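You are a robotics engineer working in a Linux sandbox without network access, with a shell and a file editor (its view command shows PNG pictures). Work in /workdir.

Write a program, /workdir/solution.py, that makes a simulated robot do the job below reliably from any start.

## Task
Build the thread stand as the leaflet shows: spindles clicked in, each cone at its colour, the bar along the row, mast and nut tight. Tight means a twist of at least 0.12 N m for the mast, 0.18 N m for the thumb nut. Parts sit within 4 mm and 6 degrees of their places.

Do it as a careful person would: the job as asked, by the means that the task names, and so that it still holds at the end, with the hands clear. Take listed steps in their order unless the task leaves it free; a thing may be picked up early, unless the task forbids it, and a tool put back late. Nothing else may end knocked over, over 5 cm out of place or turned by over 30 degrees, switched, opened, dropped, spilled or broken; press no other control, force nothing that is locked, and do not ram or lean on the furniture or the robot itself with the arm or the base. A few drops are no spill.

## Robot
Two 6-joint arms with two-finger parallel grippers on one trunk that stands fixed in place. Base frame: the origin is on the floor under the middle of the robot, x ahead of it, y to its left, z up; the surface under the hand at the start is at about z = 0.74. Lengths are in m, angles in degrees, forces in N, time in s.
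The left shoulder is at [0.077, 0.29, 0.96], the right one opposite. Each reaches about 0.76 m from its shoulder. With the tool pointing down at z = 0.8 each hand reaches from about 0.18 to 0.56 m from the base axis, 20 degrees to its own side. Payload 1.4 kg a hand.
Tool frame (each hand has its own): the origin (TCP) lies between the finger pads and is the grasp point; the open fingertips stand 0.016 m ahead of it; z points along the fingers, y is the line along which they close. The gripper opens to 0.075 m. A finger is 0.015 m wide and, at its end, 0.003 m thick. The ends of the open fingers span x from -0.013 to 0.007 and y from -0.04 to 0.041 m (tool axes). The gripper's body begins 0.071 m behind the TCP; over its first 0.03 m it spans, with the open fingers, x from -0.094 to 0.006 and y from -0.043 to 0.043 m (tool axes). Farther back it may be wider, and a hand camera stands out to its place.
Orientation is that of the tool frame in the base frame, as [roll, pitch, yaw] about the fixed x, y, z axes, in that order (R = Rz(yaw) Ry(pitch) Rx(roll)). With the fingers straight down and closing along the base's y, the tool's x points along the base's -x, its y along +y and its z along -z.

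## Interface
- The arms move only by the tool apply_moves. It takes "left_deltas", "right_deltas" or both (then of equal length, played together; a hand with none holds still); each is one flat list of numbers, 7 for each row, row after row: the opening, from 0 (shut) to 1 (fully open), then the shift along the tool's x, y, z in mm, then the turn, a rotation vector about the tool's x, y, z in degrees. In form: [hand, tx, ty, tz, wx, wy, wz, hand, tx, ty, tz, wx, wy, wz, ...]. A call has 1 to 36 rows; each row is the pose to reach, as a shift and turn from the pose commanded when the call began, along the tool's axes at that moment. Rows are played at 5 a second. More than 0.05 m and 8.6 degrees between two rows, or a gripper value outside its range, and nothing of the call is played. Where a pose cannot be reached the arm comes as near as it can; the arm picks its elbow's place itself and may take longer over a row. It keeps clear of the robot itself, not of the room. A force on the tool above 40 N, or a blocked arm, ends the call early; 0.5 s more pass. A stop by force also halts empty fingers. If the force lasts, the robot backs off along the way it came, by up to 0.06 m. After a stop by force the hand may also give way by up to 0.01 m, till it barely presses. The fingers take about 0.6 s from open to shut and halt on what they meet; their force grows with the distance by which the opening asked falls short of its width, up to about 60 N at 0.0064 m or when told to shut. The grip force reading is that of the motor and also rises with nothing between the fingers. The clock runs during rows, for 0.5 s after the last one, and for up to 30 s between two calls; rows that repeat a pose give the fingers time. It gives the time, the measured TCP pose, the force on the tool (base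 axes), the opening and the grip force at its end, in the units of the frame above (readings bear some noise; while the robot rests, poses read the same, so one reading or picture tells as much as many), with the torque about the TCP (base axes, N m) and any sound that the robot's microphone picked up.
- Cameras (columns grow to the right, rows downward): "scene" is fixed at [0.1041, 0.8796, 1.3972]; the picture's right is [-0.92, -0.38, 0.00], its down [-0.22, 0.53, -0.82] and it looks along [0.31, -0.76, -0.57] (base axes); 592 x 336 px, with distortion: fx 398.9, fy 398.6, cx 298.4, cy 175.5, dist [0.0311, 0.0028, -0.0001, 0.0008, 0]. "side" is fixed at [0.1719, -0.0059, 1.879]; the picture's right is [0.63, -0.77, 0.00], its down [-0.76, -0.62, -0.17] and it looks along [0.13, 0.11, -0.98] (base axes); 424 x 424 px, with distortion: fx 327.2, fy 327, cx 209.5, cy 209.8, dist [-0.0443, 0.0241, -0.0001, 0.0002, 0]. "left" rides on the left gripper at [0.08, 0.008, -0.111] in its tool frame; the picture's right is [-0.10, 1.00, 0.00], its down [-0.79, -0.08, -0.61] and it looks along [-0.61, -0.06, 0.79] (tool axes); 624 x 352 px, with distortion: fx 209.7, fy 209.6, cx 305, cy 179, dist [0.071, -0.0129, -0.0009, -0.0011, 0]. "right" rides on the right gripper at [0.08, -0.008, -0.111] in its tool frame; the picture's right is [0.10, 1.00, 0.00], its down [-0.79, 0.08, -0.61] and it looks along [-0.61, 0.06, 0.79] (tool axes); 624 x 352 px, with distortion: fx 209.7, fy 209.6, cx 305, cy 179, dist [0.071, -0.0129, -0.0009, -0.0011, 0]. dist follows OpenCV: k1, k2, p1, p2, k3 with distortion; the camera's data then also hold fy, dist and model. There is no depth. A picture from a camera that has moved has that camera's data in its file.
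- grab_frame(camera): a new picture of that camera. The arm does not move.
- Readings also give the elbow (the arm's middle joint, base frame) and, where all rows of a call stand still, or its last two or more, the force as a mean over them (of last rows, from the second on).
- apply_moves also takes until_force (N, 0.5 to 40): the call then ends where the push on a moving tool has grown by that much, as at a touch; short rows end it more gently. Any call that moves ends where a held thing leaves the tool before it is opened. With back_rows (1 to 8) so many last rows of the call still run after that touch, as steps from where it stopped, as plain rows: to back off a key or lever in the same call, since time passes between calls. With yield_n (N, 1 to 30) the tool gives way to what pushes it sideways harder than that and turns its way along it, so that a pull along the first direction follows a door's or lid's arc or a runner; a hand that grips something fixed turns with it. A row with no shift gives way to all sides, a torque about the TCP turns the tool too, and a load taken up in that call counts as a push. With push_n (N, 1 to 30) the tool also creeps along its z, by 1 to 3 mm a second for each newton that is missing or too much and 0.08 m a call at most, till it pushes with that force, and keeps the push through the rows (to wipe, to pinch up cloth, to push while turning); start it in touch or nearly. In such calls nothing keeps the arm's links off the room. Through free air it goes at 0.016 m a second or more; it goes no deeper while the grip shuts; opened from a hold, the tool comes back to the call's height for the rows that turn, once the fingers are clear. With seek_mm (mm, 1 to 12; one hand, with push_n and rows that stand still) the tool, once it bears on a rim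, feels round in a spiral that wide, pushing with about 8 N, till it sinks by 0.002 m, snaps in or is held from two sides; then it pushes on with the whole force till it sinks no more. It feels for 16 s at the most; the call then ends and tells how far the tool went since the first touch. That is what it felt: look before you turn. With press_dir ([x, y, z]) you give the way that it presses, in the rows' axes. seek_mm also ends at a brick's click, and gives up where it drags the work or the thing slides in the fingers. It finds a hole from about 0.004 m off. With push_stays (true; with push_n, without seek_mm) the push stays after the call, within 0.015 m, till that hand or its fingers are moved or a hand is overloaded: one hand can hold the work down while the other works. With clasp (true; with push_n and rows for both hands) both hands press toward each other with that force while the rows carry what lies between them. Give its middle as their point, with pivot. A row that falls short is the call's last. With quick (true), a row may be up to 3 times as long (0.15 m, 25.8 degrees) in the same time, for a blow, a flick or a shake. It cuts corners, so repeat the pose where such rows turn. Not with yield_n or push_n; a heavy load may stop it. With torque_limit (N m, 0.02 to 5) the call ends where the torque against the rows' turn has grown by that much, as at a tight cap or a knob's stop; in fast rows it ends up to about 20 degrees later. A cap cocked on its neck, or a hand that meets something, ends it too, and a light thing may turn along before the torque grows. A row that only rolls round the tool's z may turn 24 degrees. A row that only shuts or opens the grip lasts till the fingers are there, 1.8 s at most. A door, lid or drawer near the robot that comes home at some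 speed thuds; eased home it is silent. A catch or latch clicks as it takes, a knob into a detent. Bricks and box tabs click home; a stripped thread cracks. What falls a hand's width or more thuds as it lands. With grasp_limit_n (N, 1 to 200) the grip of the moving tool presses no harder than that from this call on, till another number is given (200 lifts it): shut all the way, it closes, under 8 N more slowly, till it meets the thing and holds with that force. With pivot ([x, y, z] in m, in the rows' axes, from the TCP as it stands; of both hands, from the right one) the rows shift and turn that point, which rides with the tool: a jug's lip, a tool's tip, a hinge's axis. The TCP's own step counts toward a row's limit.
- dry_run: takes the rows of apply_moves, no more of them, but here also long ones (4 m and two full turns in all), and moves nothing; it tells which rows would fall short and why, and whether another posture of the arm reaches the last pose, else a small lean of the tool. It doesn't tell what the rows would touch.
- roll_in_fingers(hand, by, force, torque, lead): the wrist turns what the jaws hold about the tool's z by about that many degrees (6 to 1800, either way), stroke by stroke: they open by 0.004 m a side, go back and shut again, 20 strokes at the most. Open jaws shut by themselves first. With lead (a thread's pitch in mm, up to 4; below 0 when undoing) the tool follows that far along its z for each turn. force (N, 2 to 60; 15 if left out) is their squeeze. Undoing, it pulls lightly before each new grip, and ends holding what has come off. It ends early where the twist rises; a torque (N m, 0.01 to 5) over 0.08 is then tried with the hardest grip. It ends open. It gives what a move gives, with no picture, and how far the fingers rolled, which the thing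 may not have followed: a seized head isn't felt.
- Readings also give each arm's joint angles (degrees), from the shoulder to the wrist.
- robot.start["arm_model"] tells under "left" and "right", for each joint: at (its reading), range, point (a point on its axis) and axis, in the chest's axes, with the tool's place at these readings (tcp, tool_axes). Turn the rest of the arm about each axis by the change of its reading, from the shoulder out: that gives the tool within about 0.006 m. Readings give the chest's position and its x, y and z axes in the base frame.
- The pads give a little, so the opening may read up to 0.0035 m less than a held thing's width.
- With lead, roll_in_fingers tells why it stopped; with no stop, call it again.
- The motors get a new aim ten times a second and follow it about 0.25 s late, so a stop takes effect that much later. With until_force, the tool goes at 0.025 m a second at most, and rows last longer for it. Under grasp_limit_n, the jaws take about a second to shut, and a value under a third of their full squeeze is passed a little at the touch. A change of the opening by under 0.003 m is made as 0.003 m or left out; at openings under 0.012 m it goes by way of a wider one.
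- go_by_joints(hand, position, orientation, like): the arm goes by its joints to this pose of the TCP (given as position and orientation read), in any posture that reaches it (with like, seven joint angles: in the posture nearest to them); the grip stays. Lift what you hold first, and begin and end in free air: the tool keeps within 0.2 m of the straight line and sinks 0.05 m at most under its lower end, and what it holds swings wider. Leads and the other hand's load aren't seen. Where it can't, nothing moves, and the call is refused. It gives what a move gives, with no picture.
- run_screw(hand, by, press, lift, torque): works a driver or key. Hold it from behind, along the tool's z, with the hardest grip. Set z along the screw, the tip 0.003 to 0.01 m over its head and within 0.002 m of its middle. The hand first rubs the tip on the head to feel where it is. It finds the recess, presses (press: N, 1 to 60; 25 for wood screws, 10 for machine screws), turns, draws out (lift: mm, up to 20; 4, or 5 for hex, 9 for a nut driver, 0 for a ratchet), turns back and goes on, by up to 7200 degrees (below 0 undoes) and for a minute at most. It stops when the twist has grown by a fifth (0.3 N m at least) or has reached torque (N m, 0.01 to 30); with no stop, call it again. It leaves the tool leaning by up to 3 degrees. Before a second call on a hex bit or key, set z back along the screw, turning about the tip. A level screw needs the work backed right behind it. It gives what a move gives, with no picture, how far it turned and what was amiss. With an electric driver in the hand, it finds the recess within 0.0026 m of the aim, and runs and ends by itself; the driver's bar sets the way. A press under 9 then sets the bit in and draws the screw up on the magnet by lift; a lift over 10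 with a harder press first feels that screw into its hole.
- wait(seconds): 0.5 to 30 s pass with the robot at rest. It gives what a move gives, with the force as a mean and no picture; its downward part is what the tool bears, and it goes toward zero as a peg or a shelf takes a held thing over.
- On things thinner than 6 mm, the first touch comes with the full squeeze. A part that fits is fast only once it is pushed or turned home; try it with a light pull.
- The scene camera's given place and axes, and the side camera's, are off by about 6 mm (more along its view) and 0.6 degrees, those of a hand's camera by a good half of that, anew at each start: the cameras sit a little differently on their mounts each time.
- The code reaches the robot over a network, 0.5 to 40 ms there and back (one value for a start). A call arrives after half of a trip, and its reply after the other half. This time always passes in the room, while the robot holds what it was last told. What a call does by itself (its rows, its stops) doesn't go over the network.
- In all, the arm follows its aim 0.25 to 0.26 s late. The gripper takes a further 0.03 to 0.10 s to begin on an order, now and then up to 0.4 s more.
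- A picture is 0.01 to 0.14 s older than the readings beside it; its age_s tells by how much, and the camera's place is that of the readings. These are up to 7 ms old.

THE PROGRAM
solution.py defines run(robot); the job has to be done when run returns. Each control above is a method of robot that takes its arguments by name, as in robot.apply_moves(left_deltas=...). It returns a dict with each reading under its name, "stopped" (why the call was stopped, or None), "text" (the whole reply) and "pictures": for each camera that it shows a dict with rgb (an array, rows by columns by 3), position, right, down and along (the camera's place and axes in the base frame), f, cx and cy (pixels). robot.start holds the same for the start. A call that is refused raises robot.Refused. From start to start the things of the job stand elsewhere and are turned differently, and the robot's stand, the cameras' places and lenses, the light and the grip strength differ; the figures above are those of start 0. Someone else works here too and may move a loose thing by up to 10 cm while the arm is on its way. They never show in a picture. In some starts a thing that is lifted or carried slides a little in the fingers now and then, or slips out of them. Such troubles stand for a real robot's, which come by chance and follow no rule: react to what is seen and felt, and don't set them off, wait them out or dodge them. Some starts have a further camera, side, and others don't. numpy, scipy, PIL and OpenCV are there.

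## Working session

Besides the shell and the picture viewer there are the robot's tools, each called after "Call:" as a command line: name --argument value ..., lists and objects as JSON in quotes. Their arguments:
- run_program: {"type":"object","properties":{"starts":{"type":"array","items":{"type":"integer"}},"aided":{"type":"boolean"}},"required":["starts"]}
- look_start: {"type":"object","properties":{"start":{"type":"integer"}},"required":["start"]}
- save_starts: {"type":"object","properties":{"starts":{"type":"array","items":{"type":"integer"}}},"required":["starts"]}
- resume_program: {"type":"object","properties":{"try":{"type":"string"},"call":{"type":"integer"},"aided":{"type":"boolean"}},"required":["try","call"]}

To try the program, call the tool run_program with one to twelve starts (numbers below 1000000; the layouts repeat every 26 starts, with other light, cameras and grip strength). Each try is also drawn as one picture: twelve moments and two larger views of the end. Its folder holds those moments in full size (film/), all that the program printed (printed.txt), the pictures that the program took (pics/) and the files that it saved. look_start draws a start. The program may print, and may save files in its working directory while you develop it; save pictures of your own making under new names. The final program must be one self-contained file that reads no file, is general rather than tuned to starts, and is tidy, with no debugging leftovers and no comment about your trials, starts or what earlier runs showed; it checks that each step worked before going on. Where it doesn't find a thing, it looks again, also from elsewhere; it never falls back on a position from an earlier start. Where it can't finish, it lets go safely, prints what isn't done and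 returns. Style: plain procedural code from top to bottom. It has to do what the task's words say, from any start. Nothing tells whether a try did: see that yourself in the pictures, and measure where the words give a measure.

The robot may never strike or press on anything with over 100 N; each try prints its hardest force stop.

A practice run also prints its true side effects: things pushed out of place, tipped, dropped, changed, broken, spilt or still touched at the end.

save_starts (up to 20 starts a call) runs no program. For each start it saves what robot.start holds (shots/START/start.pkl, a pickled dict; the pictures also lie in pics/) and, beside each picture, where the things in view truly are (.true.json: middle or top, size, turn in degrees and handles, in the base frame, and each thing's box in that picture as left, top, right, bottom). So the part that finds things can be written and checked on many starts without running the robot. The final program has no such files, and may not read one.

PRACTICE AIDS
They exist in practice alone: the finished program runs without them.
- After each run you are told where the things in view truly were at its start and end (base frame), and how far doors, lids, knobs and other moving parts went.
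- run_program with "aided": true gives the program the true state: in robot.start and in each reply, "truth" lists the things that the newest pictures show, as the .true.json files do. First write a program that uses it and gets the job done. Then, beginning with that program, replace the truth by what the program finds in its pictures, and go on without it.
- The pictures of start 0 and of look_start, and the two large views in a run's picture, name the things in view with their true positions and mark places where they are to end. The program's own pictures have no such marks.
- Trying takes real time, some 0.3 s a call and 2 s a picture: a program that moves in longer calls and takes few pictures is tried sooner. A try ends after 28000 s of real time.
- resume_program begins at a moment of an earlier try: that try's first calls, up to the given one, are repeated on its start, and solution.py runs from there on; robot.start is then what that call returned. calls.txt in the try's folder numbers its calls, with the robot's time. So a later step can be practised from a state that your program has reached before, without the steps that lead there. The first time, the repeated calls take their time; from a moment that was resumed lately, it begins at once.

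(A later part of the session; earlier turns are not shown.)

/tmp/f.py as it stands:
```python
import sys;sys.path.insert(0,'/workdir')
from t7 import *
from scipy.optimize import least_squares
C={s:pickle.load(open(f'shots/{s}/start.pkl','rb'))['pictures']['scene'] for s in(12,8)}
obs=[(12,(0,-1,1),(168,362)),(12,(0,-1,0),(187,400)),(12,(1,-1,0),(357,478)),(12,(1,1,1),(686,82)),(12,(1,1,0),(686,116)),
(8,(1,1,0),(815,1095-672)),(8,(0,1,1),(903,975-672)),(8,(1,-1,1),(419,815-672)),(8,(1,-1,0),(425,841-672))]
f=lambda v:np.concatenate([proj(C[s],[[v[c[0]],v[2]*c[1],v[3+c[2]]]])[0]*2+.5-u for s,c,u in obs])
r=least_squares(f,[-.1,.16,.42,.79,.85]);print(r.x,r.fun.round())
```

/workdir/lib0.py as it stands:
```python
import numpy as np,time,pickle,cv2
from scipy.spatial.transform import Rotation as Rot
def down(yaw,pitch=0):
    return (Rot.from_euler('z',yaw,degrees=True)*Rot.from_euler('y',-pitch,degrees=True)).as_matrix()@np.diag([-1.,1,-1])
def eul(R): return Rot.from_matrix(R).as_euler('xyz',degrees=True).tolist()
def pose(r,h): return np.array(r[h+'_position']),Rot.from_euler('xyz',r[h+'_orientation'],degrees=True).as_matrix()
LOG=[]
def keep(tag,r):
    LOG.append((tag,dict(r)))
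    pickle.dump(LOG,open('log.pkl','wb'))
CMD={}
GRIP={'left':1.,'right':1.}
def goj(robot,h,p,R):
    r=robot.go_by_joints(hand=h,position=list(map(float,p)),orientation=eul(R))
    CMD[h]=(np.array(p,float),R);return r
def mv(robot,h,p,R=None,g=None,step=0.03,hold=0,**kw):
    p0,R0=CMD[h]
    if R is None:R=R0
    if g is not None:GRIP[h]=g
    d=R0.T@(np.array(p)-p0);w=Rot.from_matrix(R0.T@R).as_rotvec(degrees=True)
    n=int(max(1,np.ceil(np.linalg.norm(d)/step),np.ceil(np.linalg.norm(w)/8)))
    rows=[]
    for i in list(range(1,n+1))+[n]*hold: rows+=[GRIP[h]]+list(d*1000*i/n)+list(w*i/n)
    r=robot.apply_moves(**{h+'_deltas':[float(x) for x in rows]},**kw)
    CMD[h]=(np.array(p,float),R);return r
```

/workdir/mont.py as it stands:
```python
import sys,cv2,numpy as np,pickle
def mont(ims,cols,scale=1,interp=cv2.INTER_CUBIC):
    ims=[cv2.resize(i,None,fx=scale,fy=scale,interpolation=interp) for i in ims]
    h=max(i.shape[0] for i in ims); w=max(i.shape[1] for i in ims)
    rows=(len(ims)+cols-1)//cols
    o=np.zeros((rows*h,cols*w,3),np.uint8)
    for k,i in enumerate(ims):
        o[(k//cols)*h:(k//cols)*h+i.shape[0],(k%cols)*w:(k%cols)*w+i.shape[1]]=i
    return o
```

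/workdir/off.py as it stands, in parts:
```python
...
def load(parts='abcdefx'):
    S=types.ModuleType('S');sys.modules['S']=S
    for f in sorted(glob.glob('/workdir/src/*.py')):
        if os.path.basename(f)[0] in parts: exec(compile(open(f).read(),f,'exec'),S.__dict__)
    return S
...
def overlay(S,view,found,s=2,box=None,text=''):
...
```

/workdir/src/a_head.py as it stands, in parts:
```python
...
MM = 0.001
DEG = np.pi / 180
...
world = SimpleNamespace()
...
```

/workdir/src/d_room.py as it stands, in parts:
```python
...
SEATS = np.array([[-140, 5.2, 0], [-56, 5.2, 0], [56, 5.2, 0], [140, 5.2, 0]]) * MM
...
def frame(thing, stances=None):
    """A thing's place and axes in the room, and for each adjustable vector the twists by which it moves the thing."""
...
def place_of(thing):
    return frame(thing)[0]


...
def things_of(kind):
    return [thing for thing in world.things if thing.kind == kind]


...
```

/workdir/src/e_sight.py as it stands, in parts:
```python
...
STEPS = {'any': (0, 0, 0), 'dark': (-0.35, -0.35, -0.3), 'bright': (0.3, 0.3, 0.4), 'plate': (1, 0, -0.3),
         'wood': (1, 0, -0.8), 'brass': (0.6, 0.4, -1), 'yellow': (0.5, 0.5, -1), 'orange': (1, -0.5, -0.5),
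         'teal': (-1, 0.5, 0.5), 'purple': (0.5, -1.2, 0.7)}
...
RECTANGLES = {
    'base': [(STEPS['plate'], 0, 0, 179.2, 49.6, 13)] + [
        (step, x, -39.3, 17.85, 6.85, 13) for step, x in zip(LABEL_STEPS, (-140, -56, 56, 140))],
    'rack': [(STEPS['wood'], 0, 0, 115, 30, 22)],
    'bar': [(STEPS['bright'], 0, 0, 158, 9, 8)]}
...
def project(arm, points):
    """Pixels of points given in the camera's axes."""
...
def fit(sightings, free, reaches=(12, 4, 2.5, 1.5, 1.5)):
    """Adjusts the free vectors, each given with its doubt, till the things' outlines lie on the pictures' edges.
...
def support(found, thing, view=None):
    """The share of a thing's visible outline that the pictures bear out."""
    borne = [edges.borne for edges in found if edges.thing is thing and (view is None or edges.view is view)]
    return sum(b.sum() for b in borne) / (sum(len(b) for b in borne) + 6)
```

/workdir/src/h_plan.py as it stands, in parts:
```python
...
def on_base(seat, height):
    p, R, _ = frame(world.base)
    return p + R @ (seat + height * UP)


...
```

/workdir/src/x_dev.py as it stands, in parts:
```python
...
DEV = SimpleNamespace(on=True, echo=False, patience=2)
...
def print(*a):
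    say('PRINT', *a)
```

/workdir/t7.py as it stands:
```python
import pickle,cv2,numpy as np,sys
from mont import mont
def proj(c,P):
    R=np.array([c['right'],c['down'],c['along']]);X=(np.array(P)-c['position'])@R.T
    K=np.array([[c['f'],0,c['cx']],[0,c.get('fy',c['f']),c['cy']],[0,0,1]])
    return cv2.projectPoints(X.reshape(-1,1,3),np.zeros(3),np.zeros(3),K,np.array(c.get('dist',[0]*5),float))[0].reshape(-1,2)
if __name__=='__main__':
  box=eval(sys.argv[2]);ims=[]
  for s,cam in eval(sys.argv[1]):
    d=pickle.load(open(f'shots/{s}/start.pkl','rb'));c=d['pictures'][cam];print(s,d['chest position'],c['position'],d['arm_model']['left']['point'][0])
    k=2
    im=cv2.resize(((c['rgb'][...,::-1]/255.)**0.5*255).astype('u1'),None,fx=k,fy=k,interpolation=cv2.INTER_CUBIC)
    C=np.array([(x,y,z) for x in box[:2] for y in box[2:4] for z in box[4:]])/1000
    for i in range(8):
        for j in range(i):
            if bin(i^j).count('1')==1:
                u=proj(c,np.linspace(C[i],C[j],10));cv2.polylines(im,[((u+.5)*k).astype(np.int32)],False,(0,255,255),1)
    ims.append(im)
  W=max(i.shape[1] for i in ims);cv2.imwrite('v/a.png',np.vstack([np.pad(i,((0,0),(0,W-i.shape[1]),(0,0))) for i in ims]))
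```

```bash
cd /workdir; cat > rp.py <<'EOF'
"replay of snapshots"
import sys,pickle,io,glob,os,numpy as np,cv2
from off import *
class Run:
    def __init__(s,name,S=None):
        s.dir='/workdir/runs/'+name;s.S=S or load('abcdefghijx');s.S.DEV.on=False
        s.log=pickle.load(open(s.dir+'/log.pkl','rb'))
        s.files=sorted((f for f in glob.glob(s.dir+'/pics/*.png') if not os.path.basename(f).startswith('000')),key=lambda f:int(os.path.basename(f).split('_')[0]))
        s.cache={}
        s.start=None
    def pic(s,i):
        if i not in s.cache:s.cache[i]=cv2.imread(s.files[i])[...,::-1].copy()
        return s.cache[i]
    def get(s,tag,call,k=0):
        c=[e for e in s.log if e[0]==tag and e[1]>=call];e=c[k]
        run=s
        class U(pickle.Unpickler):
            def persistent_load(self,i): return None if i=='robot' else run.pic(i)
        w,what=U(io.BytesIO(e[2])).load()
        s.S.world.__dict__.clear();s.S.world.__dict__.update(w.__dict__);s.call=e[1]
        return what
    def calls(s,tag,a=0,b=1e9): return [e[1] for e in s.log if e[0]==tag and a<=e[1]<=b]
def around(S,view,found,point,half=(60,60),s=4,text=''):
    eye,axes,_=S.frame(view.arm.camera,view.stances);u=S.project(view.arm,(point-eye)@axes)
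    H,W=view.rgb.shape[:2];x,y=W-1-u[0],H-1-u[1]
    x=int(np.clip(x-half[0],0,W-2*half[0]));y=int(np.clip(y-half[1],0,H-2*half[1]))
    return overlay(S,view,found,s,(x,y,2*half[0],2*half[1]),text)
def show(ims,cols): cv2.imwrite('/workdir/v/a.png',mont(ims,cols))
EOF
cat > u1.py <<'EOF'
from rp import *
R=Run(sys.argv[1]);S=R.S;ims=[]
for c in eval(sys.argv[2]):
    sg,free,reaches=R.get('fit',c);found=S.fit(sg,free,reaches)
    part=sg[-1][1][-1];p=S.place_of(part)+[0,0,float(sys.argv[3]) if len(sys.argv)>3 else 0.02]
    for v,_ in sg[-2:]:
        ims.append(around(S,v,[],p,(40,45),4,'%d %s'%(R.call,v.arm.name)))
        ims.append(around(S,v,found,p,(40,45),4,''))
    print(R.call,part.kind,part.slack[:3]*1e3,part.slack[3:]/S.DEG)
show(ims,4)
EOF
export OMP_NUM_THREADS=1; python3 u1.py 042_start1 "[513,539,548]"
```

```text
513 spindle [ 2.22 -0.18 -1.34] [-0.07  2.38 -0.02]
539 spindle [ 2.54 -0.15  0.29] [-0.36  2.76  0.  ]
548 spindle [ 2.25 -0.12  3.39] [-0.33  1.94  0.  ]
```

View /workdir/v/a.png

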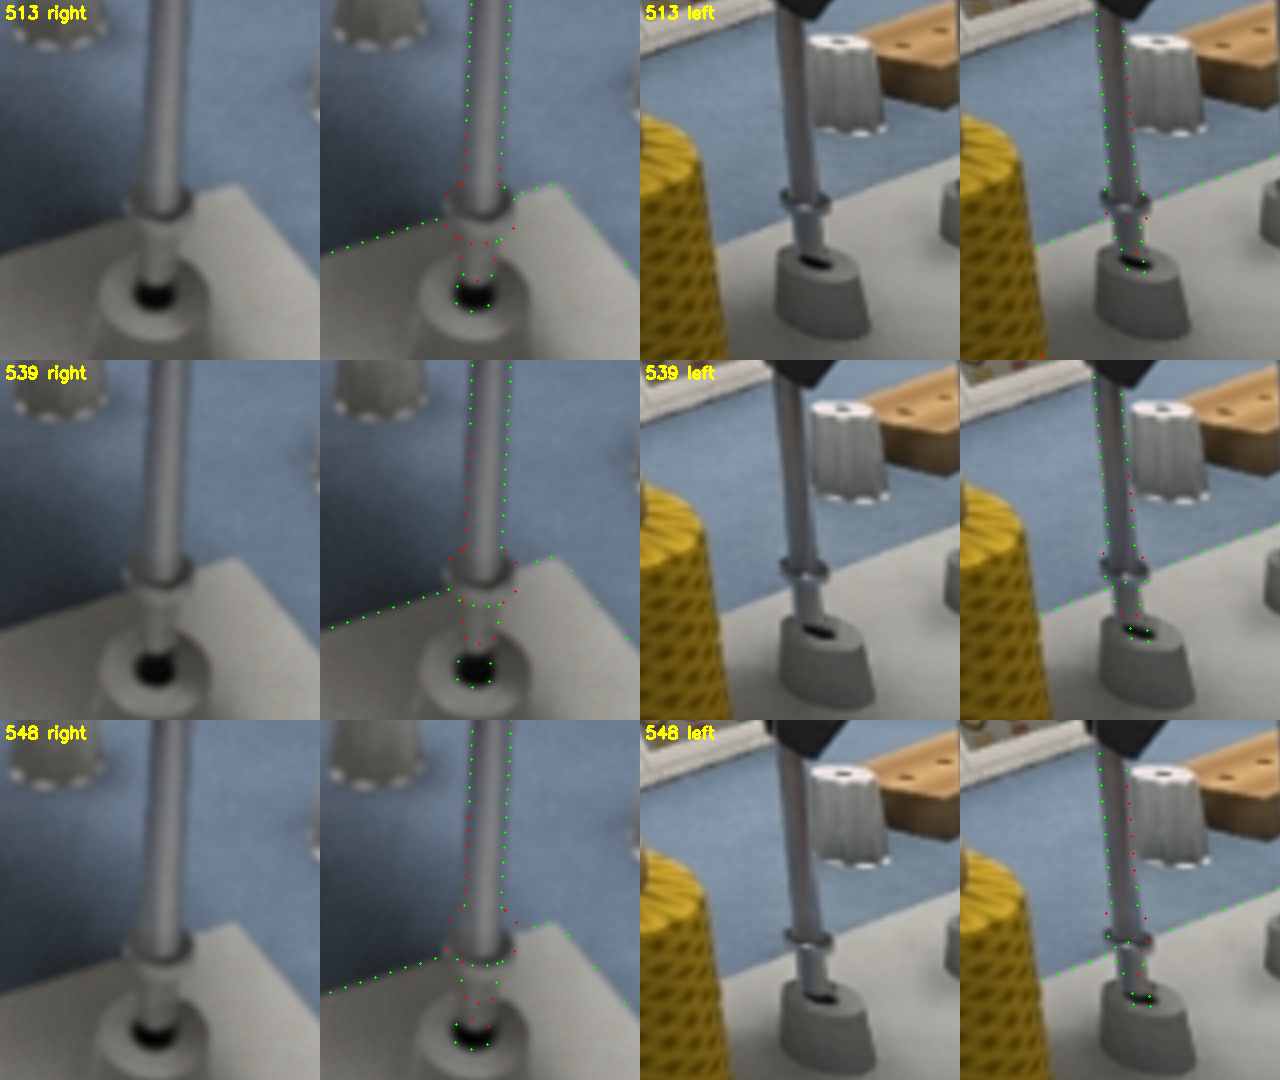

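```bash
cd /workdir; for r in 020 022; do echo == $r; cut -c1-120 runs/${r}_start1/printed.txt | grep  "^s6\|^s9\|^touch" | tail -16; done; grep -n "def spiral" -A14 lib1.py lib0.py | cut -c1-200; ls runs | tr '\n' ' '
```

```text
== 020
touch right t 900.3 [ 1.95  0.04 -0.42] [-0.1   0.5   0.03] W [ 0.4   1.3  -0.3   0.06 -0.01 -0.01] w 0.007 59.1 
s6 right t 908.1 [ 1.22  0.45 -2.44] [0.25 0.57 0.37] W [0.1  0.   2.4  0.04 0.   0.03] w 0.007 58.8 
touch right t 926.0 [-0.12  2.33  0.63] [-0.43  0.11 -0.31] W [ 0.2   1.    0.3   0.01 -0.08  0.02] w 0.007 59.3 
s6 right t 933.8 [ 0.01  2.23 -2.53] [-0.36  0.29 -0.06] W [ 0.   -0.3   3.   -0.03  0.01  0.03] w 0.007 59.2 
touch right t 951.7 [-1.39 -0.13  3.8 ] [ 0.18 -0.69 -0.05] W [ 2.7   1.2   0.1   0.11 -0.12  0.02] w 0.007 59.5 
s6 right t 959.5 [-1.84  0.37 -2.3 ] [ 0.04 -0.52  0.11] W [ 0.4  -1.9   1.9   0.04 -0.06  0.03] w 0.007 59.2 
touch right t 977.5 [ 0.11 -2.5   1.7 ] [ 0.25 -0.17  0.27] W [ 1.9   2.9  -1.5   0.19 -0.07 -0.03] w 0.007 59.2 
s6 right t 985.3 [-0.4  -1.57 -2.09] [0.38 0.03 0.49] W [ 2.3   1.4   1.5   0.09 -0.04  0.02] w 0.007 59.1 
touch right t 1003.2 [ 1.49 -1.05 -0.95] [-0.43  0.74 -0.08] W [1.   0.7  0.5  0.03 0.02 0.01] w 0.007 59.1 
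s9 right t 1011.0 [ 1.42 -0.39 -2.63] [-0.03  1.26  0.31] W [ 0.9  -0.8   5.7  -0.13  0.15 -0.02] w 0.007 58.9 
touch right t 1028.9 [-0.9   1.68 -0.94] [-0.6   0.3  -0.32] W [ 1.2  -0.9   0.6  -0.04 -0.08 -0.03] w 0.007 59.0 
s9 right t 1036.8 [ 0.2   1.17 -2.47] [-0.42  0.71 -0.01] W [ 0.9  -0.5   5.2  -0.04  0.03  0.03] w 0.007 59.0 
touch right t 1054.7 [-2.28 -0.23  2.56] [-0.03 -0.53 -0.04] W [ 2.5   1.8  -1.1   0.11 -0.16 -0.01] w 0.007 59.0 
s9 right t 1062.5 [-1.05  0.37 -2.5 ] [-0.2   0.02  0.27] W [ 0.3  -0.6   5.7  -0.09  0.11  0.  ] w 0.007 59.3 
touch right t 1080.4 [-0.18 -2.8   2.46] [ 0.18 -0.13  0.17] W [ 2.3   2.2  -0.8   0.14 -0.07 -0.02] w 0.007 59.1 
s9 right t 1088.2 [-0.54 -1.72 -2.49] [-0.01  0.35  0.5 ] W [ 0.5   0.1   3.5  -0.04  0.03  0.02] w 0.007 59.2 
== 022
touch right t 881.5 [ 3.43 -0.08  0.61] [-0.1   0.22 -0.1 ] W [ 0.2   0.4   1.4  -0.01  0.02 -0.03] w 0.007 59.1 
s6 right t 889.3 [2.82 0.08 0.15] [0.04 0.49 0.13] W [ 0.9   0.1   3.7  -0.04  0.08 -0.03] w 0.007 58.9 
touch right t 904.5 [-0.88  2.48 -1.08] [-0.31  0.31 -0.18] W [ 0.3   0.2   0.3  -0.01  0.01  0.02] w 0.007 58.3 
s6 right t 912.3 [-0.76  2.13 -9.55] [-0.36  0.18  0.24] W [ 1.1   1.4  -1.2   0.07 -0.1   0.04] w 0.007 59.0 
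touch right t 930.4 [-4.81 -1.74  1.13] [-0.28  0.57 -0.28] W [ 0.    0.    0.7   0.02 -0.08  0.03] w 0.007 58.6 
s6 right t 938.2 [-4.78 -1.31  0.23] [0.   0.5  0.03] W [-0.3  -0.9   6.   -0.1   0.12 -0.01] w 0.007 59.3 
touch right t 951.1 [-1.28 -4.28  0.75] [-0.21  0.42  0.02] W [-0.2   1.2   2.7  -0.06  0.   -0.04] w 0.007 59.0 
s6 right t 958.9 [-1.37 -3.69  0.1 ] [0.04 0.57 0.11] W [-1.1  -0.2   4.   -0.04  0.05 -0.03] w 0.007 58.6 
touch right t 977.0 [ 3.31 -0.42  0.6 ] [-0.01  0.2   0.05] W [ 0.1  -0.6   2.8  -0.01  0.03 -0.03] w 0.007 58.7 
s9 right t 984.8 [6.5  0.49 0.19] [0.33 0.2  0.05] W [ 0.9   0.    5.5  -0.13  0.05 -0.01] w 0.007 59.1 
touch right t 997.2 [-0.88  2.87 -1.06] [-0.45  0.38 -0.16] W [ 1.9   1.9   0.6  -0.01  0.02 -0.01] w 0.007 59.3 
s9 right t 1005.0 [-0.39  2.56 -9.79] [-0.47  0.87  0.45] W [ 2.5   2.1  -0.1   0.1  -0.03  0.02] w 0.0068 59.6 
touch right t 1023.2 [-4.88 -0.47  0.87] [-0.07  0.14 -0.08] W [ 0.3  -1.1   0.5   0.04 -0.02  0.03] w 0.0068 58.6 
s9 right t 1031.0 [-1.78  0.98 -7.91] [0.05 0.22 0.69] W [ 2.7   2.2   0.    0.13 -0.05  0.04] w 0.0068 59.0 
touch right t 1049.3 [-0.66 -4.31  0.83] [-0.17  0.18  0.06] W [ 1.2   0.8   3.5  -0.01  0.04 -0.01] w 0.0068 59.4 
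s9 right t 1057.1 [ 3.11 -3.18  0.23] [0.12 0.29 0.09] W [ 1.7  -0.2   4.9  -0.06  0.07 -0.01] w 0.0068 59.0 
003_start0 004_start0 005_start0 006_start0 007_start0 007_start1 007_start2 008_start1 008_start17 008_start5 009_start1 009_start17 009_start5 010_start1 011_start1 012_start1 013_start1 014_start1 015_start1 016_start1 017_start17 018_start17 019_start1 020_start1 021_start1 022_start1 023_start1 023_start17 023_start5 024_start1 025_start1 026_start1 027_start1 027_start17 027_start5 028_start1 029_start1 030_start1 031_start1 032_start1 033_start1 034_start1 035_start1 036_start1 037_start1 037_start10 037_start2 037_start3 037_start4 037_start5 037_start6 037_start7 037_start8 037_start9 038_start12 039_start12 040_start12 041_start1 041_start12 041_start19 041_start8 042_start1 042_start19 042_start2 042_start4 
```

```bash
cd /workdir; export OMP_NUM_THREADS=1; python3 u1.py 042_start1 "[791,807,810]" 0.0
```

```text
791 dish [ 0.84  0.1  -0.08] [-0.5   0.6   0.04]
807 dish [ 0.81  0.11 -0.05] [-0.4   0.58  0.04]
810 dish [ 0.7   0.08 -0.04] [-0.49  0.57  0.03]
```

View /workdir/v/a.png

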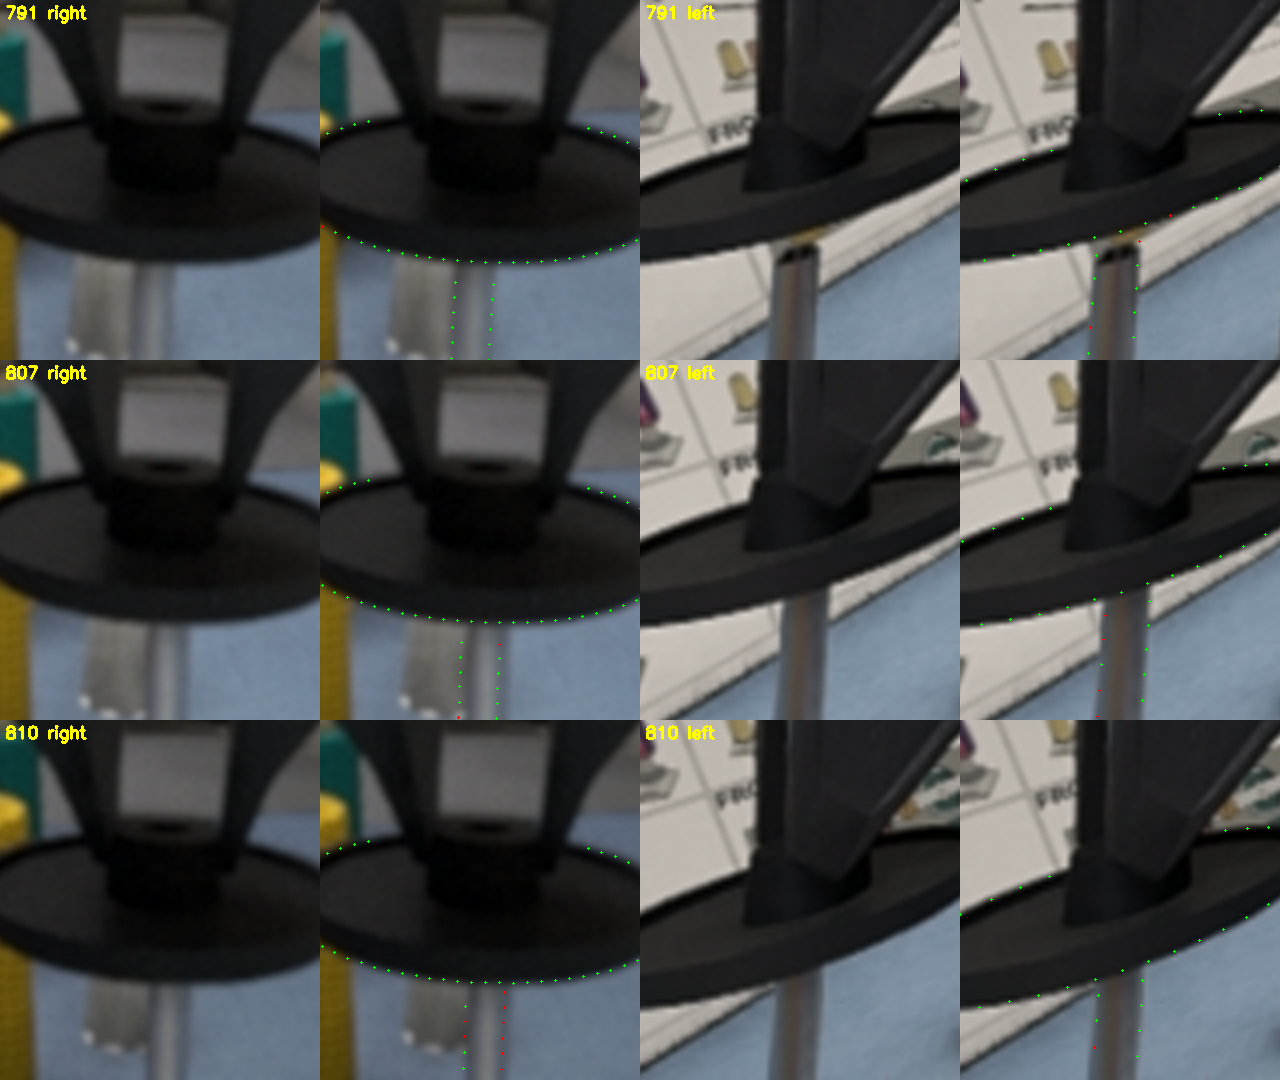

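```bash
cd /workdir; for f in e7 e8 e9 e10; do echo "## $f"; cut -c1-170 $f.py | head -34; done; for r in 024 025 026 028; do echo == $r; cut -c1-140 runs/${r}_start1/printed.txt | head -40; done
```

```text
## e7
def main(robot):
    snapr=lambda t:(keep(t,cam='right',pic=robot.grab_frame(camera='right')['pictures']['right']))
    snapr('0')
    robot.start=dict(robot.wait(seconds=0.5));snapr('wait')
    L,R=setup(robot,1);R.opening=0
    goj(R,R.q);snapr('gojR');say(R)
    goj(L,L.q);snapr('gojL')
    Rt=facing(70*DEG,45*DEG);p0=onbase(0.056,0.100)+[-0.002,0.0007,0]
    line(R,p0+0.01*UP,Rt);snapr('line');say(R)
    go(R,p0+[0.0035,0,0.003],Rt);snapr('go')
    push(R,R.aim,3);snapr('push');say(R)
## e8
def main(robot):
    s=[k for k in ST if ST[k]['arm_model']==robot.start['arm_model']][0]
    L,R=setup(robot,s)
    goj(R,R.q);goj(L,L.q)
    b=np.array([t for t in robot.start['truth'] if 'base' in t['name']][0]['centre'])
    gq(L,ik(L,[0.25,0.5,1.0],facing(40*DEG,20*DEG)))
    p=b+[-0.03,-0.1,0.16];go(R,p,facing(60*DEG,20*DEG))
    D=[]
    for j in(3,4,1,0,5,2):
        for n in((1,4) if j in(1,3,4) else (4,)):
            for d in(0.6,0.9,1.2,1.5,1.9,2.4,3.2):
                for sg in(1,1,-1,-1) if n==4 else (1,-1):
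                    q0=R.q.copy();t=q0.copy();t[j]+=sg*d*DEG*(1.5 if n==1 else 1)*(0.5 if j==0 else 1)
                    play(R,[t]*n+[q0]);D.append((j,n,(t-q0)[j]/DEG,(R.q-q0)/DEG))
                    if j in(0,4,5) and n==4 and d>1.8: snap('right',str(j))
    keep('D',D=D)
## e9
def main(robot):
    L,R=begin(robot,1,wr=0.02)
    S=onbase(0.14);pit=30*DEG;Rp=facing(40*DEG,pit)
    for tag,P,tip,w,seat in(('dish',np.array([0.452,-0.289,TABLE]),0.006,0.04,0.033),('adapter',np.array([0.537,-0.014,TABLE]),0.022,0.05,0.048)):
        p,Rt=tool_pose(R);line(R,np.r_[p[:2]+[0.02,-0.05],0.93],Rt,step=0.02)
        if tag=='adapter':
            gq(R,ik(R,[0.55,-0.15,0.96],facing(20*DEG,35*DEG)));pit=35*DEG;Rp=facing(40*DEG,pit)
        off=pick(R,P,radial(R,P)+(15*DEG if tag=='adapter' else 0),pit,tip,w,tag)
        p,Rt=tool_pose(R);line(R,np.r_[p[:2],0.92],Rt,step=0.01)
        line(R,S+0.14*UP-Rp@off,Rp,step=0.02);go(R,S+0.12*UP-Rp@off,Rp);snap('right',tag+' over');print(tr(snap('left',tag),tag)[:2],S)
        if not peck(R,off,S,TABLE+0.117,0.008,tag):return
        for z in(0.09,0.07,0.06,seat+0.005,seat-0.003):
            line(R,S+z*UP-Rp@off,Rp);say(R,S+z*UP-Rp@off,Rp,z)
        snap('right',tag+' seated');grip(R,R.width+0.012);line(R,S+0.14*UP-Rp@off,Rp);print(tr(snap('right',tag+' off'),tag),tr(snap('left',tag),'base'))
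## e10
def main(robot):
    t0=time.time()
    L,R=begin(robot,1,wl=0,wr=0.041)
    S=onbase(0.14);M=onbase(0);pit=45*DEG
    p,Rt=tool_pose(L);off=Rt.T@(np.array([0.382,-0.121,1.039-0.0565])-p);print(off)
    Rp=facing(-55*DEG,pit)
    line(L,S+0.135*UP-Rp@off,Rp,step=0.015);go(L,S+0.125*UP-Rp@off,Rp);snap('left','cone over');snap('right','cone over')
    for z in(0.10,0.08,0.065,0.055,0.045,0.038,0.03):
        line(L,S+z*UP-Rp@off,Rp);say(L,S+z*UP-Rp@off,Rp,z);print(tr(snap('right','cone %g'%z),'purple'))
        if L.wrench[2]>4:break
    snap('left','cone seated');grip(L,0.07,8,grasp_limit_n=200);line(L,S+0.14*UP-Rp@off,Rp,step=0.008);print(tr(snap('left','cone off'),'purple'),tr(snap('right','off'),'
    gq(L,ik(L,[0.33,0.0,1.08],Rp));gq(L,ik(L,[0.3,0.35,1.02],facing(20*DEG,30*DEG)))
    # bar with the right hand
    P=np.array([0.294,0.025,TABLE]);pit=30*DEG
    gq(R,ik(R,[0.28,-0.2,1.0],facing(50*DEG,pit)))
    off=pick(R,P,102*DEG,pit,0.012,0.04,'bar')
    p,Rt=tool_pose(R);line(R,np.r_[p[:2],1.03],Rt,step=0.01)
    off=off+Rt.T@(0.014*UP)
    Rp=facing(85*DEG,pit)
    line(R,M+0.275*UP-Rp@off,Rp,step=0.01);go(R,M+0.255*UP-Rp@off,Rp);print(tr(snap('right','bar over'),'bar'),M)
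    aimcam(L,M+0.23*UP,[0.25,0.3,1.05]);print(tr(snap('left','bar over'),'bar'))
    print(off,time.time()-t0)
== 024
 right t 695.0 [-0.6  -0.51 -1.02] [ 0.07  0.06 -0.23] W [ 0.4   0.5   0.5   0.   -0.01  0.  ] w 0.0398 0.0 
 right t 705.3 [ 0.15 -0.13 -0.54] [-0.01 -0.06 -0.03] W [-0.3  -1.   -0.5   0.05 -0.02  0.  ] w 0.0398 0.0 
shut right t 707.7 [ 0.15  0.16 -0.54] [ 0.02 -0.06 -0.05] W [ 0.1   0.5  -0.6   0.01  0.05  0.  ] w 0.0186 59.1 
 right t 733.4 [-0.41 -0.19 -0.48] [-0.05 -0.    0.16] W [-0.2   0.2  -1.    0.    0.01 -0.02] w 0.0186 59.1 
[([0.612, -0.39, 0.747], -3.0, 0), ([0.415, -0.105, 0.867], 123.0, 0)] [ 0.41 -0.11  0.74]
dish peck 0 [-0.94 -1.13 -5.67] [-2.3 -1.5  3.2] 
0.09 right t 743.0 [ 0.42  0.73 19.29] [ 0.6  -0.77 -0.38] W [-2.9  -1.6   8.9  -0.07  0.17 -0.04] w 0.0184 59.0 
0.07 right t 746.0 [ 2.07  2.13 33.94] [ 1.34 -1.67 -0.39] W [-7.9  -3.5  17.9  -0.08  0.12 -0.03] w 0.0176 59.0 
0.06 right t 748.6 [ 2.08  2.55 42.32] [ 1.73 -1.94 -0.6 ] W [-10.3   -7.3   24.3   -0.03   0.14  -0.03] w 0.0175 58.7 
!! stopped in row 8 (right hand): the force on the tool passed its limit at 42 N (the readings are from after the stop); the commanded pose 
0.038 right t 750.6 [ 2.04  2.31 67.16] [ 2.66 -2.34 -0.67] W [-2.9  -2.6   8.7   0.08 -0.08 -0.01] w 0.0174 59.2 stops so far: 1, the harde
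0.030000000000000002 right t 752.9 [ 1.94  2.33 74.78] [ 2.7  -2.29 -0.74] W [-4.8  -2.9  10.5   0.    0.1  -0.01] w 0.0174 59.1 stops so fa
[([0.612, -0.39, 0.747], -3.0, 0), ([0.413, -0.106, 0.781], 102.0, 0), ([0.292, -0.207, 0.747], -73.0, 0), ([0.296, -0.322, 0.747], -163.0, 
 right t 786.0 [ 0.01  0.44 -0.77] [0.08 0.   0.1 ] W [-1.2  -0.7  -0.4   0.05  0.03  0.01] w 0.0504 0.0 stops so far: 1, the hardest at 42 
 right t 801.7 [-3.44 -1.42 -2.28] [-0.06  0.24 -0.02] W [-1.8  -0.8   0.2   0.02  0.03 -0.02] w 0.0504 0.2 stops so far: 1, the hardest at 
shut right t 804.3 [-3.36 -1.31 -2.19] [-0.05  0.21  0.03] W [-1.3  -0.6   0.3   0.01  0.02 -0.01] w 0.0298 58.6 stops so far: 1, the hardes
 right t 830.5 [-1.98 -0.43 -0.56] [-0.14  0.13  0.03] W [ 0.    0.3  -0.1   0.01  0.02  0.01] w 0.0294 59.3 stops so far: 1, the hardest at
[([0.49, 0.332, 0.761], 42.0, 0), ([0.559, 0.234, 0.761], 79.0, 0)] [ 0.41 -0.11  0.74]
adapter peck 0 [ 85.42  20.18 -35.05] [ 0.2 -0.6  1.4] stops so far: 1, the hardest at 42 N
0.09 right t 849.4 [-0.19 -1.77 55.31] [ 1.78 -1.23 -0.92] W [ 0.5   0.7  -0.1   0.    0.03 -0.04] w 0.029 58.6 stops so far: 1, the hardest
0.07 right t 852.4 [-0.1  -1.73 54.94] [ 1.48 -0.82 -1.12] W [ 1.9   0.4   0.1  -0.03  0.01  0.01] w 0.029 59.2 stops so far: 1, the hardest
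0.06 right t 855.0 [-0.18 -1.13 56.6 ] [ 1.57 -0.96 -1.03] W [ 1.7   1.1   0.2  -0.01  0.09 -0.05] w 0.029 58.6 stops so far: 1, the hardest
0.053 right t 857.4 [ 0.59 -1.3  62.57] [ 1.8  -1.58 -1.  ] W [-0.3  -1.2   3.2  -0.03  0.06 -0.01] w 0.029 59.0 stops so far: 1, the hardes
0.045 right t 859.7 [ 0.85 -0.89 69.84] [ 2.06 -2.04 -0.96] W [-2.2  -1.    6.2  -0.14  0.13  0.  ] w 0.029 59.0 stops so far: 1, the hardes
[([0.49, 0.332, 0.761], 42.0, 0), ([0.559, 0.234, 0.761], 79.0, 0), ([0.571, 0.159, 0.761], -15.0, 0), ([0.413, -0.105, 0.809], -107.0, 0)] 
== 025
[0.32 0.21 0.94]
 left t 894.7 [-0.02 -0.07 -0.11] [0.04 0.14 0.05] W [0.2  0.5  0.1  0.01 0.01 0.01] w 0.075 0.1 stops so far: 1, the hardest at 42 N
 left t 908.7 [-0.25  0.06  0.28] [ 0.1  -0.16  0.02] W [-0.2  -0.1  -0.3   0.    0.02  0.04] w 0.075 0.1 stops so far: 1, the hardest at 42
shut left t 913.3 [-0.17  0.06  0.29] [ 0.07 -0.18  0.03] W [ 0.3  -0.7   0.7   0.01 -0.02  0.01] w 0.053 12.3 stops so far: 1, the hardest 
up left t 919.1 [-2.63 -1.06 -4.88] [-0.5   1.13  0.25] W [ 1.3  -0.5  -0.5   0.   -0.03  0.01] w 0.053 11.7 stops so far: 1, the hardest at
[([0.316, 0.445, 0.942], -152.0, 1)]
 left t 930.6 [ 380.03 -115.39 1076.31]  W [-1.4   0.8  -2.2  -0.01 -0.02  0.02] w 0.053 12.2 stops so far: 1, the hardest at 42 N
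 right t 937.0 [-1.26 -4.79 -1.69] [-1.17 -0.07 -1.32] W [-1.    1.5  -1.5  -0.02  0.02 -0.04] w 0.041 0.0 stops so far: 1, the hardest at 4
[([0.382, -0.121, 1.039], 120.0, 1)] [ 0.38 -0.12  0.99]
(array([ 0.74,  0.63,  1.22,  0.68,  1.19, -0.44]), array(True)) (array([ 0.74,  0.71,  1.47,  0.35,  1.19, -0.44]), array(True))
45.8449273109436
== 026
[ 0.06 -0.    0.07]
 left t 957.1 [0.73 0.27 0.88] [-0.15 -0.22  0.1 ] W [ 0.9  -0.6  -1.3   0.    0.    0.04] w 0.053 12.3 stops so far: 1, the hardest at 42 N
0.1 left t 961.7 [ -3.27   2.97 -10.2 ] [1.53 1.48 0.3 ] W [-0.1  -0.5   0.    0.03  0.03  0.02] w 0.053 12.6 stops so far: 1, the hardest a
[([0.41, -0.099, 0.887], 124.0, 2)]
0.08 left t 964.7 [-4.22  3.72 -7.32] [1.45 1.53 0.39] W [ 0.3  -1.6  -0.7   0.    0.04  0.02] w 0.053 12.6 stops so far: 1, the hardest at 
[([0.409, -0.099, 0.87], 124.0, 3)]
0.065 left t 967.5 [-4.11  3.7  -0.13] [0.84 0.85 0.28] W [-0.4  -1.4  -0.7   0.09  0.    0.04] w 0.053 12.5 stops so far: 1, the hardest at
[([0.41, -0.099, 0.862], 124.0, 4)]
0.055 left t 970.1 [-5.16  4.53 -9.39] [1.58 1.63 0.34] W [ 0.3  -1.6  -0.7   0.02  0.07  0.  ] w 0.053 12.8 stops so far: 1, the hardest at
[([0.41, -0.1, 0.843], 124.0, 10)]
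0.045 left t 972.7 [-4.56  3.29 -3.83] [1.14 1.34 0.38] W [ 0.8  -0.9   0.1   0.03  0.1   0.02] w 0.053 11.9 stops so far: 1, the hardest at
[([0.41, -0.101, 0.839], 124.0, 9)]
0.038 left t 975.1 [-4.2   2.55  1.03] [0.73 0.94 0.23] W [-1.5   0.4  -0.3   0.02  0.05  0.06] w 0.053 12.0 stops so far: 1, the hardest at
[([0.411, -0.102, 0.837], 124.0, 9)]
0.03 left t 977.5 [-2.93  1.02  6.33] [0.26 0.47 0.23] W [-0.5   0.2   1.8   0.05  0.07  0.01] w 0.053 12.1 stops so far: 1, the hardest at 
[([0.412, -0.103, 0.834], 124.0, 7)]
[([0.412, -0.106, 0.834], 124.0, 4)] [([0.412, -0.106, 0.834], 124.0, 4)]
 right t 1018.9 [-0.22 -0.17 -0.33] [-0.01  0.03  0.03] W [-1.1  -0.9  -0.5   0.02 -0.02 -0.02] w 0.041 0.1 stops so far: 1, the hardest at 
 right t 1032.0 [-0.2  -0.17 -0.35] [ 0.   -0.08 -0.04] W [ 0.7   0.8   0.   -0.04  0.    0.01] w 0.041 0.0 stops so far: 1, the hardest at 
shut right t 1034.4 [-0.42  0.15 -0.38] [ 0.03 -0.12  0.03] W [ 0.6 -1.1  1.   0.   0.   0. ] w 0.0175 58.8 stops so far: 1, the hardest at 
 right t 1061.9 [ 0.39 -0.24 -1.26] [-0.18  0.15 -0.12] W [2.5  2.4  0.4  0.   0.01 0.01] w 0.0175 59.0 stops so far: 1, the hardest at 42 N
[([0.424, 0.036, 0.998], -95.0, 0)] [0.43 0.03 0.74]
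 left t 1067.7 [ 1.09  5.69 -3.21] [0.91 2.12 2.2 ] W [2.   0.4  0.7  0.04 0.03 0.03] w 0.0701 0.0 stops so far: 1, the hardest at 42 N
[([0.424, 0.036, 0.999], -95.0, 0)]
[ 0.   -0.    0.01] 94.73093032836914
== 028
[1.78 1.64 2.18 1.15 1.43 1.27]
[1.78 1.65 2.21 1.15 1.43 1.27]
[1.83 1.64 2.2  1.2  1.48 1.29]
[1.84 1.65 2.2  1.25 1.48 1.3 ]
[1.84 1.64 2.24 1.25 1.48 1.3 ]
[1.85 1.64 2.26 1.25 1.47 1.31]
[1.84 1.68 2.28 1.22 1.48 1.3 ]
[1.84 1.69 2.28 1.26 1.47 1.3 ]
[1.85 1.7  2.31 1.25 1.47 1.31]
[1.85 1.67 2.36 1.23 1.47 1.31]
```

```bash
cd /workdir; cat > u2.py <<'EOF'
from rp import *
R=Run('042_start1');S=R.S;ims=[]
print(R.calls('fit',800))
for c in (816,824):
    sg,free,reaches=R.get('fit',c)
    p=S.on_base(S.SEATS[0],0.11)
    for v,_ in sg:
        ims.append(around(S,v,[],p,(50,45),4,'%d %s'%(R.call,v.arm.name)))
show(ims,3)
EOF
python3 u2.py; cat shots/1/pics/000_scene.true.json | python3 -c "
import json,sys
for t in json.load(sys.stdin)['things']: print({k:v for k,v in t.items() if k!='box'})" | cut -c1-260 | sort -u -k2,3 | head
```

```text
[801, 807, 810, 816, 824]
{'name': 'cone adapter', 'centre': [0.49, 0.332, 0.761], 'size': [0.036, 0.034, 0.042], 'yaw': 42.0, 'tilt': 0, 'foot_top_z': [0.74, 0.782]}
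{'name': 'cone dish', 'centre': [0.612, -0.39, 0.747], 'size': [0.066, 0.066, 0.015], 'yaw': -3.0, 'tilt': 0, 'foot_top_z': [0.74, 0.755]}
{'name': 'orange thread cone', 'centre': [0.3, 0.273, 0.796], 'size': [0.061, 0.061, 0.113], 'yaw': -170.0, 'tilt': 0, 'foot_top_z': [0.74, 0.853]}
{'name': 'purple thread cone', 'centre': [0.317, 0.444, 0.796], 'size': [0.061, 0.061, 0.113], 'yaw': -152.0, 'tilt': 0, 'foot_top_z': [0.74, 0.853]}
{'name': 'spindle', 'centre': [0.545, -0.088, 0.799], 'size': [0.014, 0.014, 0.099], 'yaw': -88.0, 'tilt': 0, 'foot_top_z': [0.75, 0.849]}
{'name': 'teal thread cone', 'centre': [0.453, 0.437, 0.796], 'size': [0.061, 0.061, 0.113], 'yaw': -162.0, 'tilt': 0, 'foot_top_z': [0.74, 0.853]}
{'name': 'thread guide bar', 'centre': [0.294, 0.025, 0.758], 'size': [0.316, 0.018, 0.008], 'yaw': -78.0, 'tilt': 0, 'foot_top_z': [0.754, 0.762]}
{'name': 'thread stand base', 'centre': [0.42, 0.034, 0.755], 'size': [0.36, 0.1, 0.03], 'yaw': -95.0, 'tilt': 0, 'foot_top_z': [0.74, 0.77]}
{'name': 'yellow thread cone', 'centre': [0.413, 0.294, 0.796], 'size': [0.061, 0.061, 0.113], 'yaw': -100.0, 'tilt': 0, 'foot_top_z': [0.74, 0.853]}
```

View /workdir/v/a.png

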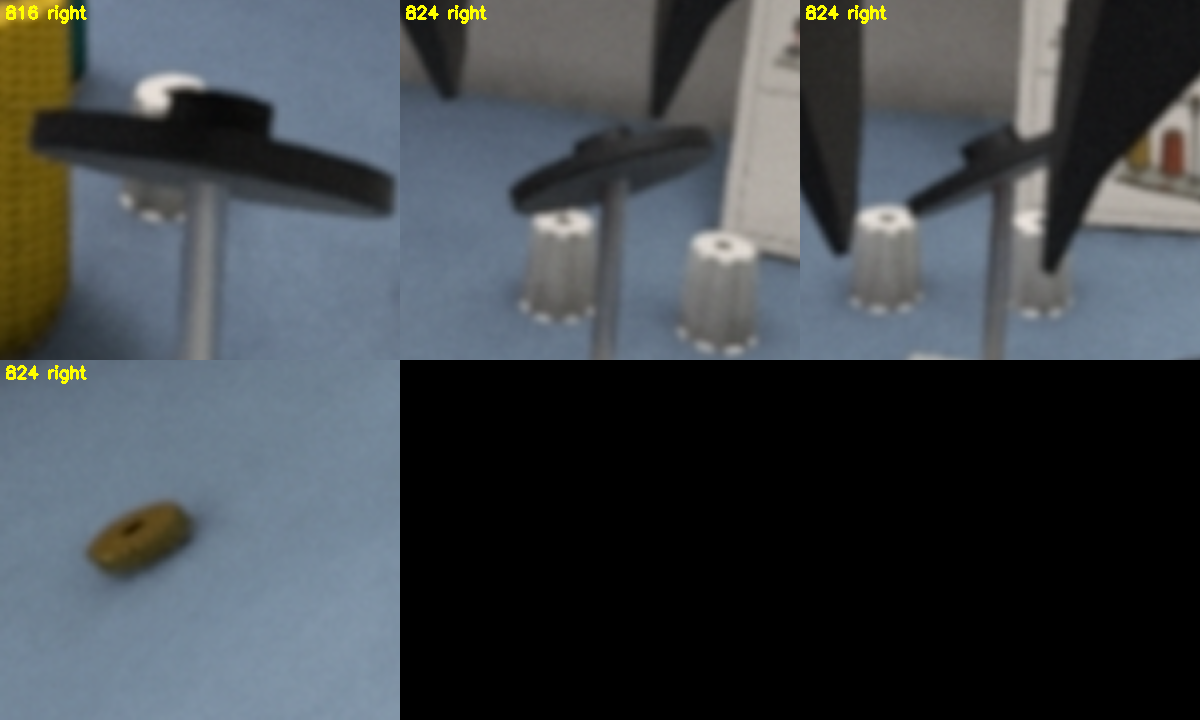

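```bash
cd /workdir; cat > u3.py <<'EOF'
from rp import *
S=None
for name in ('041_start8','041_start12','042_start1','042_start2','042_start4','042_start19'):
    R=Run(name,S);S=R.S;MM=1e-3;DEG=S.DEG
    views,=R.get('stock',50);w=S.world
    rack=S.things_of('rack')[0]
    out=[]
    for L,W in((115,30),(114,29.5),(114.5,29)):
        S.RECTANGLES['rack']=[(S.STEPS['wood'],0,0,L,W,22)];rack.slack[:]=0;rack.bias[:]=0
        found=S.fit([(v,[w.base,rack]) for v in views],[(rack.slack,[8*MM,8*MM,5*MM,1e-6,1e-6,2*DEG]),(rack.bias,0.3)]+[(v.stances[v.arm.name].play,S.PLAY) for v in views],(5,3,2,1.5))
        out.append('%.2f b%.2f s%.2f'%(rack.slack[2]*1e3,rack.bias[0],S.support(found,rack)))
    print(name,out)
R=Run('042_start1',S)
for c in (681,686,717,722,754,760,791,797,807):
    sg,free,reaches=R.get('fit',c);sp=[t for t in sg[0][1] if t.kind=='spindle'][0]
    free=[(v,(np.array([.5*MM,.5*MM,.5*MM,5*DEG,5*DEG,DEG]) if v is sp.slack else d)) for v,d in free]
    found=S.fit(sg,free,reaches);print(c,sp.place[0],sp.slack[:3]*1e3,sp.slack[3:]/DEG,'base',S.world.base.slack[:3]*1e3,S.world.base.slack[3:]/DEG)
EOF
python3 u3.py
```

```text
041_start8 ['0.55 b0.05 s0.98', '0.82 b0.25 s0.96', '0.77 b0.40 s0.98']
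041_start12 ['1.12 b0.05 s0.96', '1.32 b0.25 s0.97', '1.33 b0.40 s0.97']
042_start1 ['0.74 b0.09 s0.98', '0.94 b0.30 s0.97', '1.10 b0.47 s0.96']
042_start2 ['0.70 b0.07 s0.99', '0.97 b0.30 s0.98', '0.95 b0.46 s0.96']
042_start4 ['0.58 b0.06 s0.97', '0.76 b0.28 s0.98', '0.75 b0.43 s0.96']
042_start19 ['-0.01 b0.05 s0.97', '0.24 b0.24 s0.96', '0.30 b0.39 s0.98']
681 0.056000000000000015 [ 0.15  0.2  -0.38] [-0.84 -0.59  0.  ] base [ 0.26  2.58 -0.63] [-0.    0.16  0.36]
686 0.056000000000000015 [ 0.21  0.24 -0.28] [-0.73 -0.53  0.  ] base [-0.48  2.01 -0.43] [-0.03  0.12  0.46]
717 -0.05600000000000001 [-0.17  0.3  -0.1 ] [-0.47  0.94  0.  ] base [ 0.45  0.06 -0.87] [-0.35 -0.18 -0.08]
722 -0.05600000000000001 [-0.03  0.29  0.1 ] [-0.53  1.01 -0.01] base [-0.34  0.68 -0.87] [-0.29 -0.17  0.01]
754 0.14 [-0.29  0.02  0.09] [-0.7  -0.61  0.01] base [0.86 2.11 0.3 ] [-0.41  0.05  0.18]
760 0.14 [-0.16 -0.04 -0.02] [-0.77 -0.72  0.01] base [ 0.91  1.96 -0.12] [-0.43 -0.02  0.18]
791 -0.14000000000000004 [ 0.28  0.37 -0.05] [-0.31 -0.53 -0.  ] base [-0.73 -1.97 -1.45] [-0.5  -0.01 -0.18]
797 -0.14000000000000004 [ 0.19  0.18 -0.08] [-0.16 -0.56  0.  ] base [-1.29 -2.04 -1.41] [-0.43  0.   -0.15]
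807 -0.14000000000000004 [ 0.17  0.2  -0.22] [ 0.43 -0.76 -0.01] base [-0.86 -2.13 -1.97] [-0.43 -0.04 -0.26]
```

```bash
cd /workdir; cat > u4.py <<'EOF'
from rp import *
R=Run(sys.argv[1]);S=R.S;ims=[]
sc=float(sys.argv[3]) if len(sys.argv)>3 else 1
for c in eval(sys.argv[2]):
    sg,free,reaches=R.get('fit',c);found=S.fit(sg,free,reaches)
    ims.append(overlay(S,sg[-1][0],found,sc,None,'%d'%R.call))
    print(R.call,[(t.kind,t.slack[:3]*1e3,t.slack[3:]/S.DEG) for t in sg[-1][1]])
show(ims,2)
EOF
python3 u4.py 042_start1 "[126,132,134,143,177,182]"
```

```text
126 [('base', array([0.12, 0.47, 0.06]), array([ 0.  , -0.  ,  0.23])), ('mast', array([ 0.08,  0.14, -0.05]), array([-0.01, -1.48,  0.  ]))]
132 [('base', array([ 2.38, -2.86,  0.96]), array([-0.26,  0.07, -0.24])), ('mast', array([-0.  ,  0.11,  2.74]), array([-1.16,  0.93,  0.02]))]
134 [('base', array([ 2.66, -3.11,  0.86]), array([-0.3 ,  0.09, -0.46])), ('mast', array([-0.01,  0.06,  5.35]), array([-1.73,  1.84, -0.09]))]
143 [('base', array([ 2.27, -2.52,  0.69]), array([-0.42, -0.04, -0.35])), ('mast', array([0.11, 0.1 , 7.36]), array([-1.8 ,  2.98,  0.29]))]
177 [('base', array([2.61, 0.31, 1.32]), array([-0.23,  0.1 ,  0.02])), ('mast', array([0.04, 0.07, 5.01]), array([-1.32,  1.38, -0.03]))]
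182 [('base', array([ 0.21, -0.94,  0.01]), array([-0.42,  0.03, -0.04])), ('mast', array([-0.08,  0.2 ,  4.23]), array([-0.26, -0.2 , -0.19]))]
```

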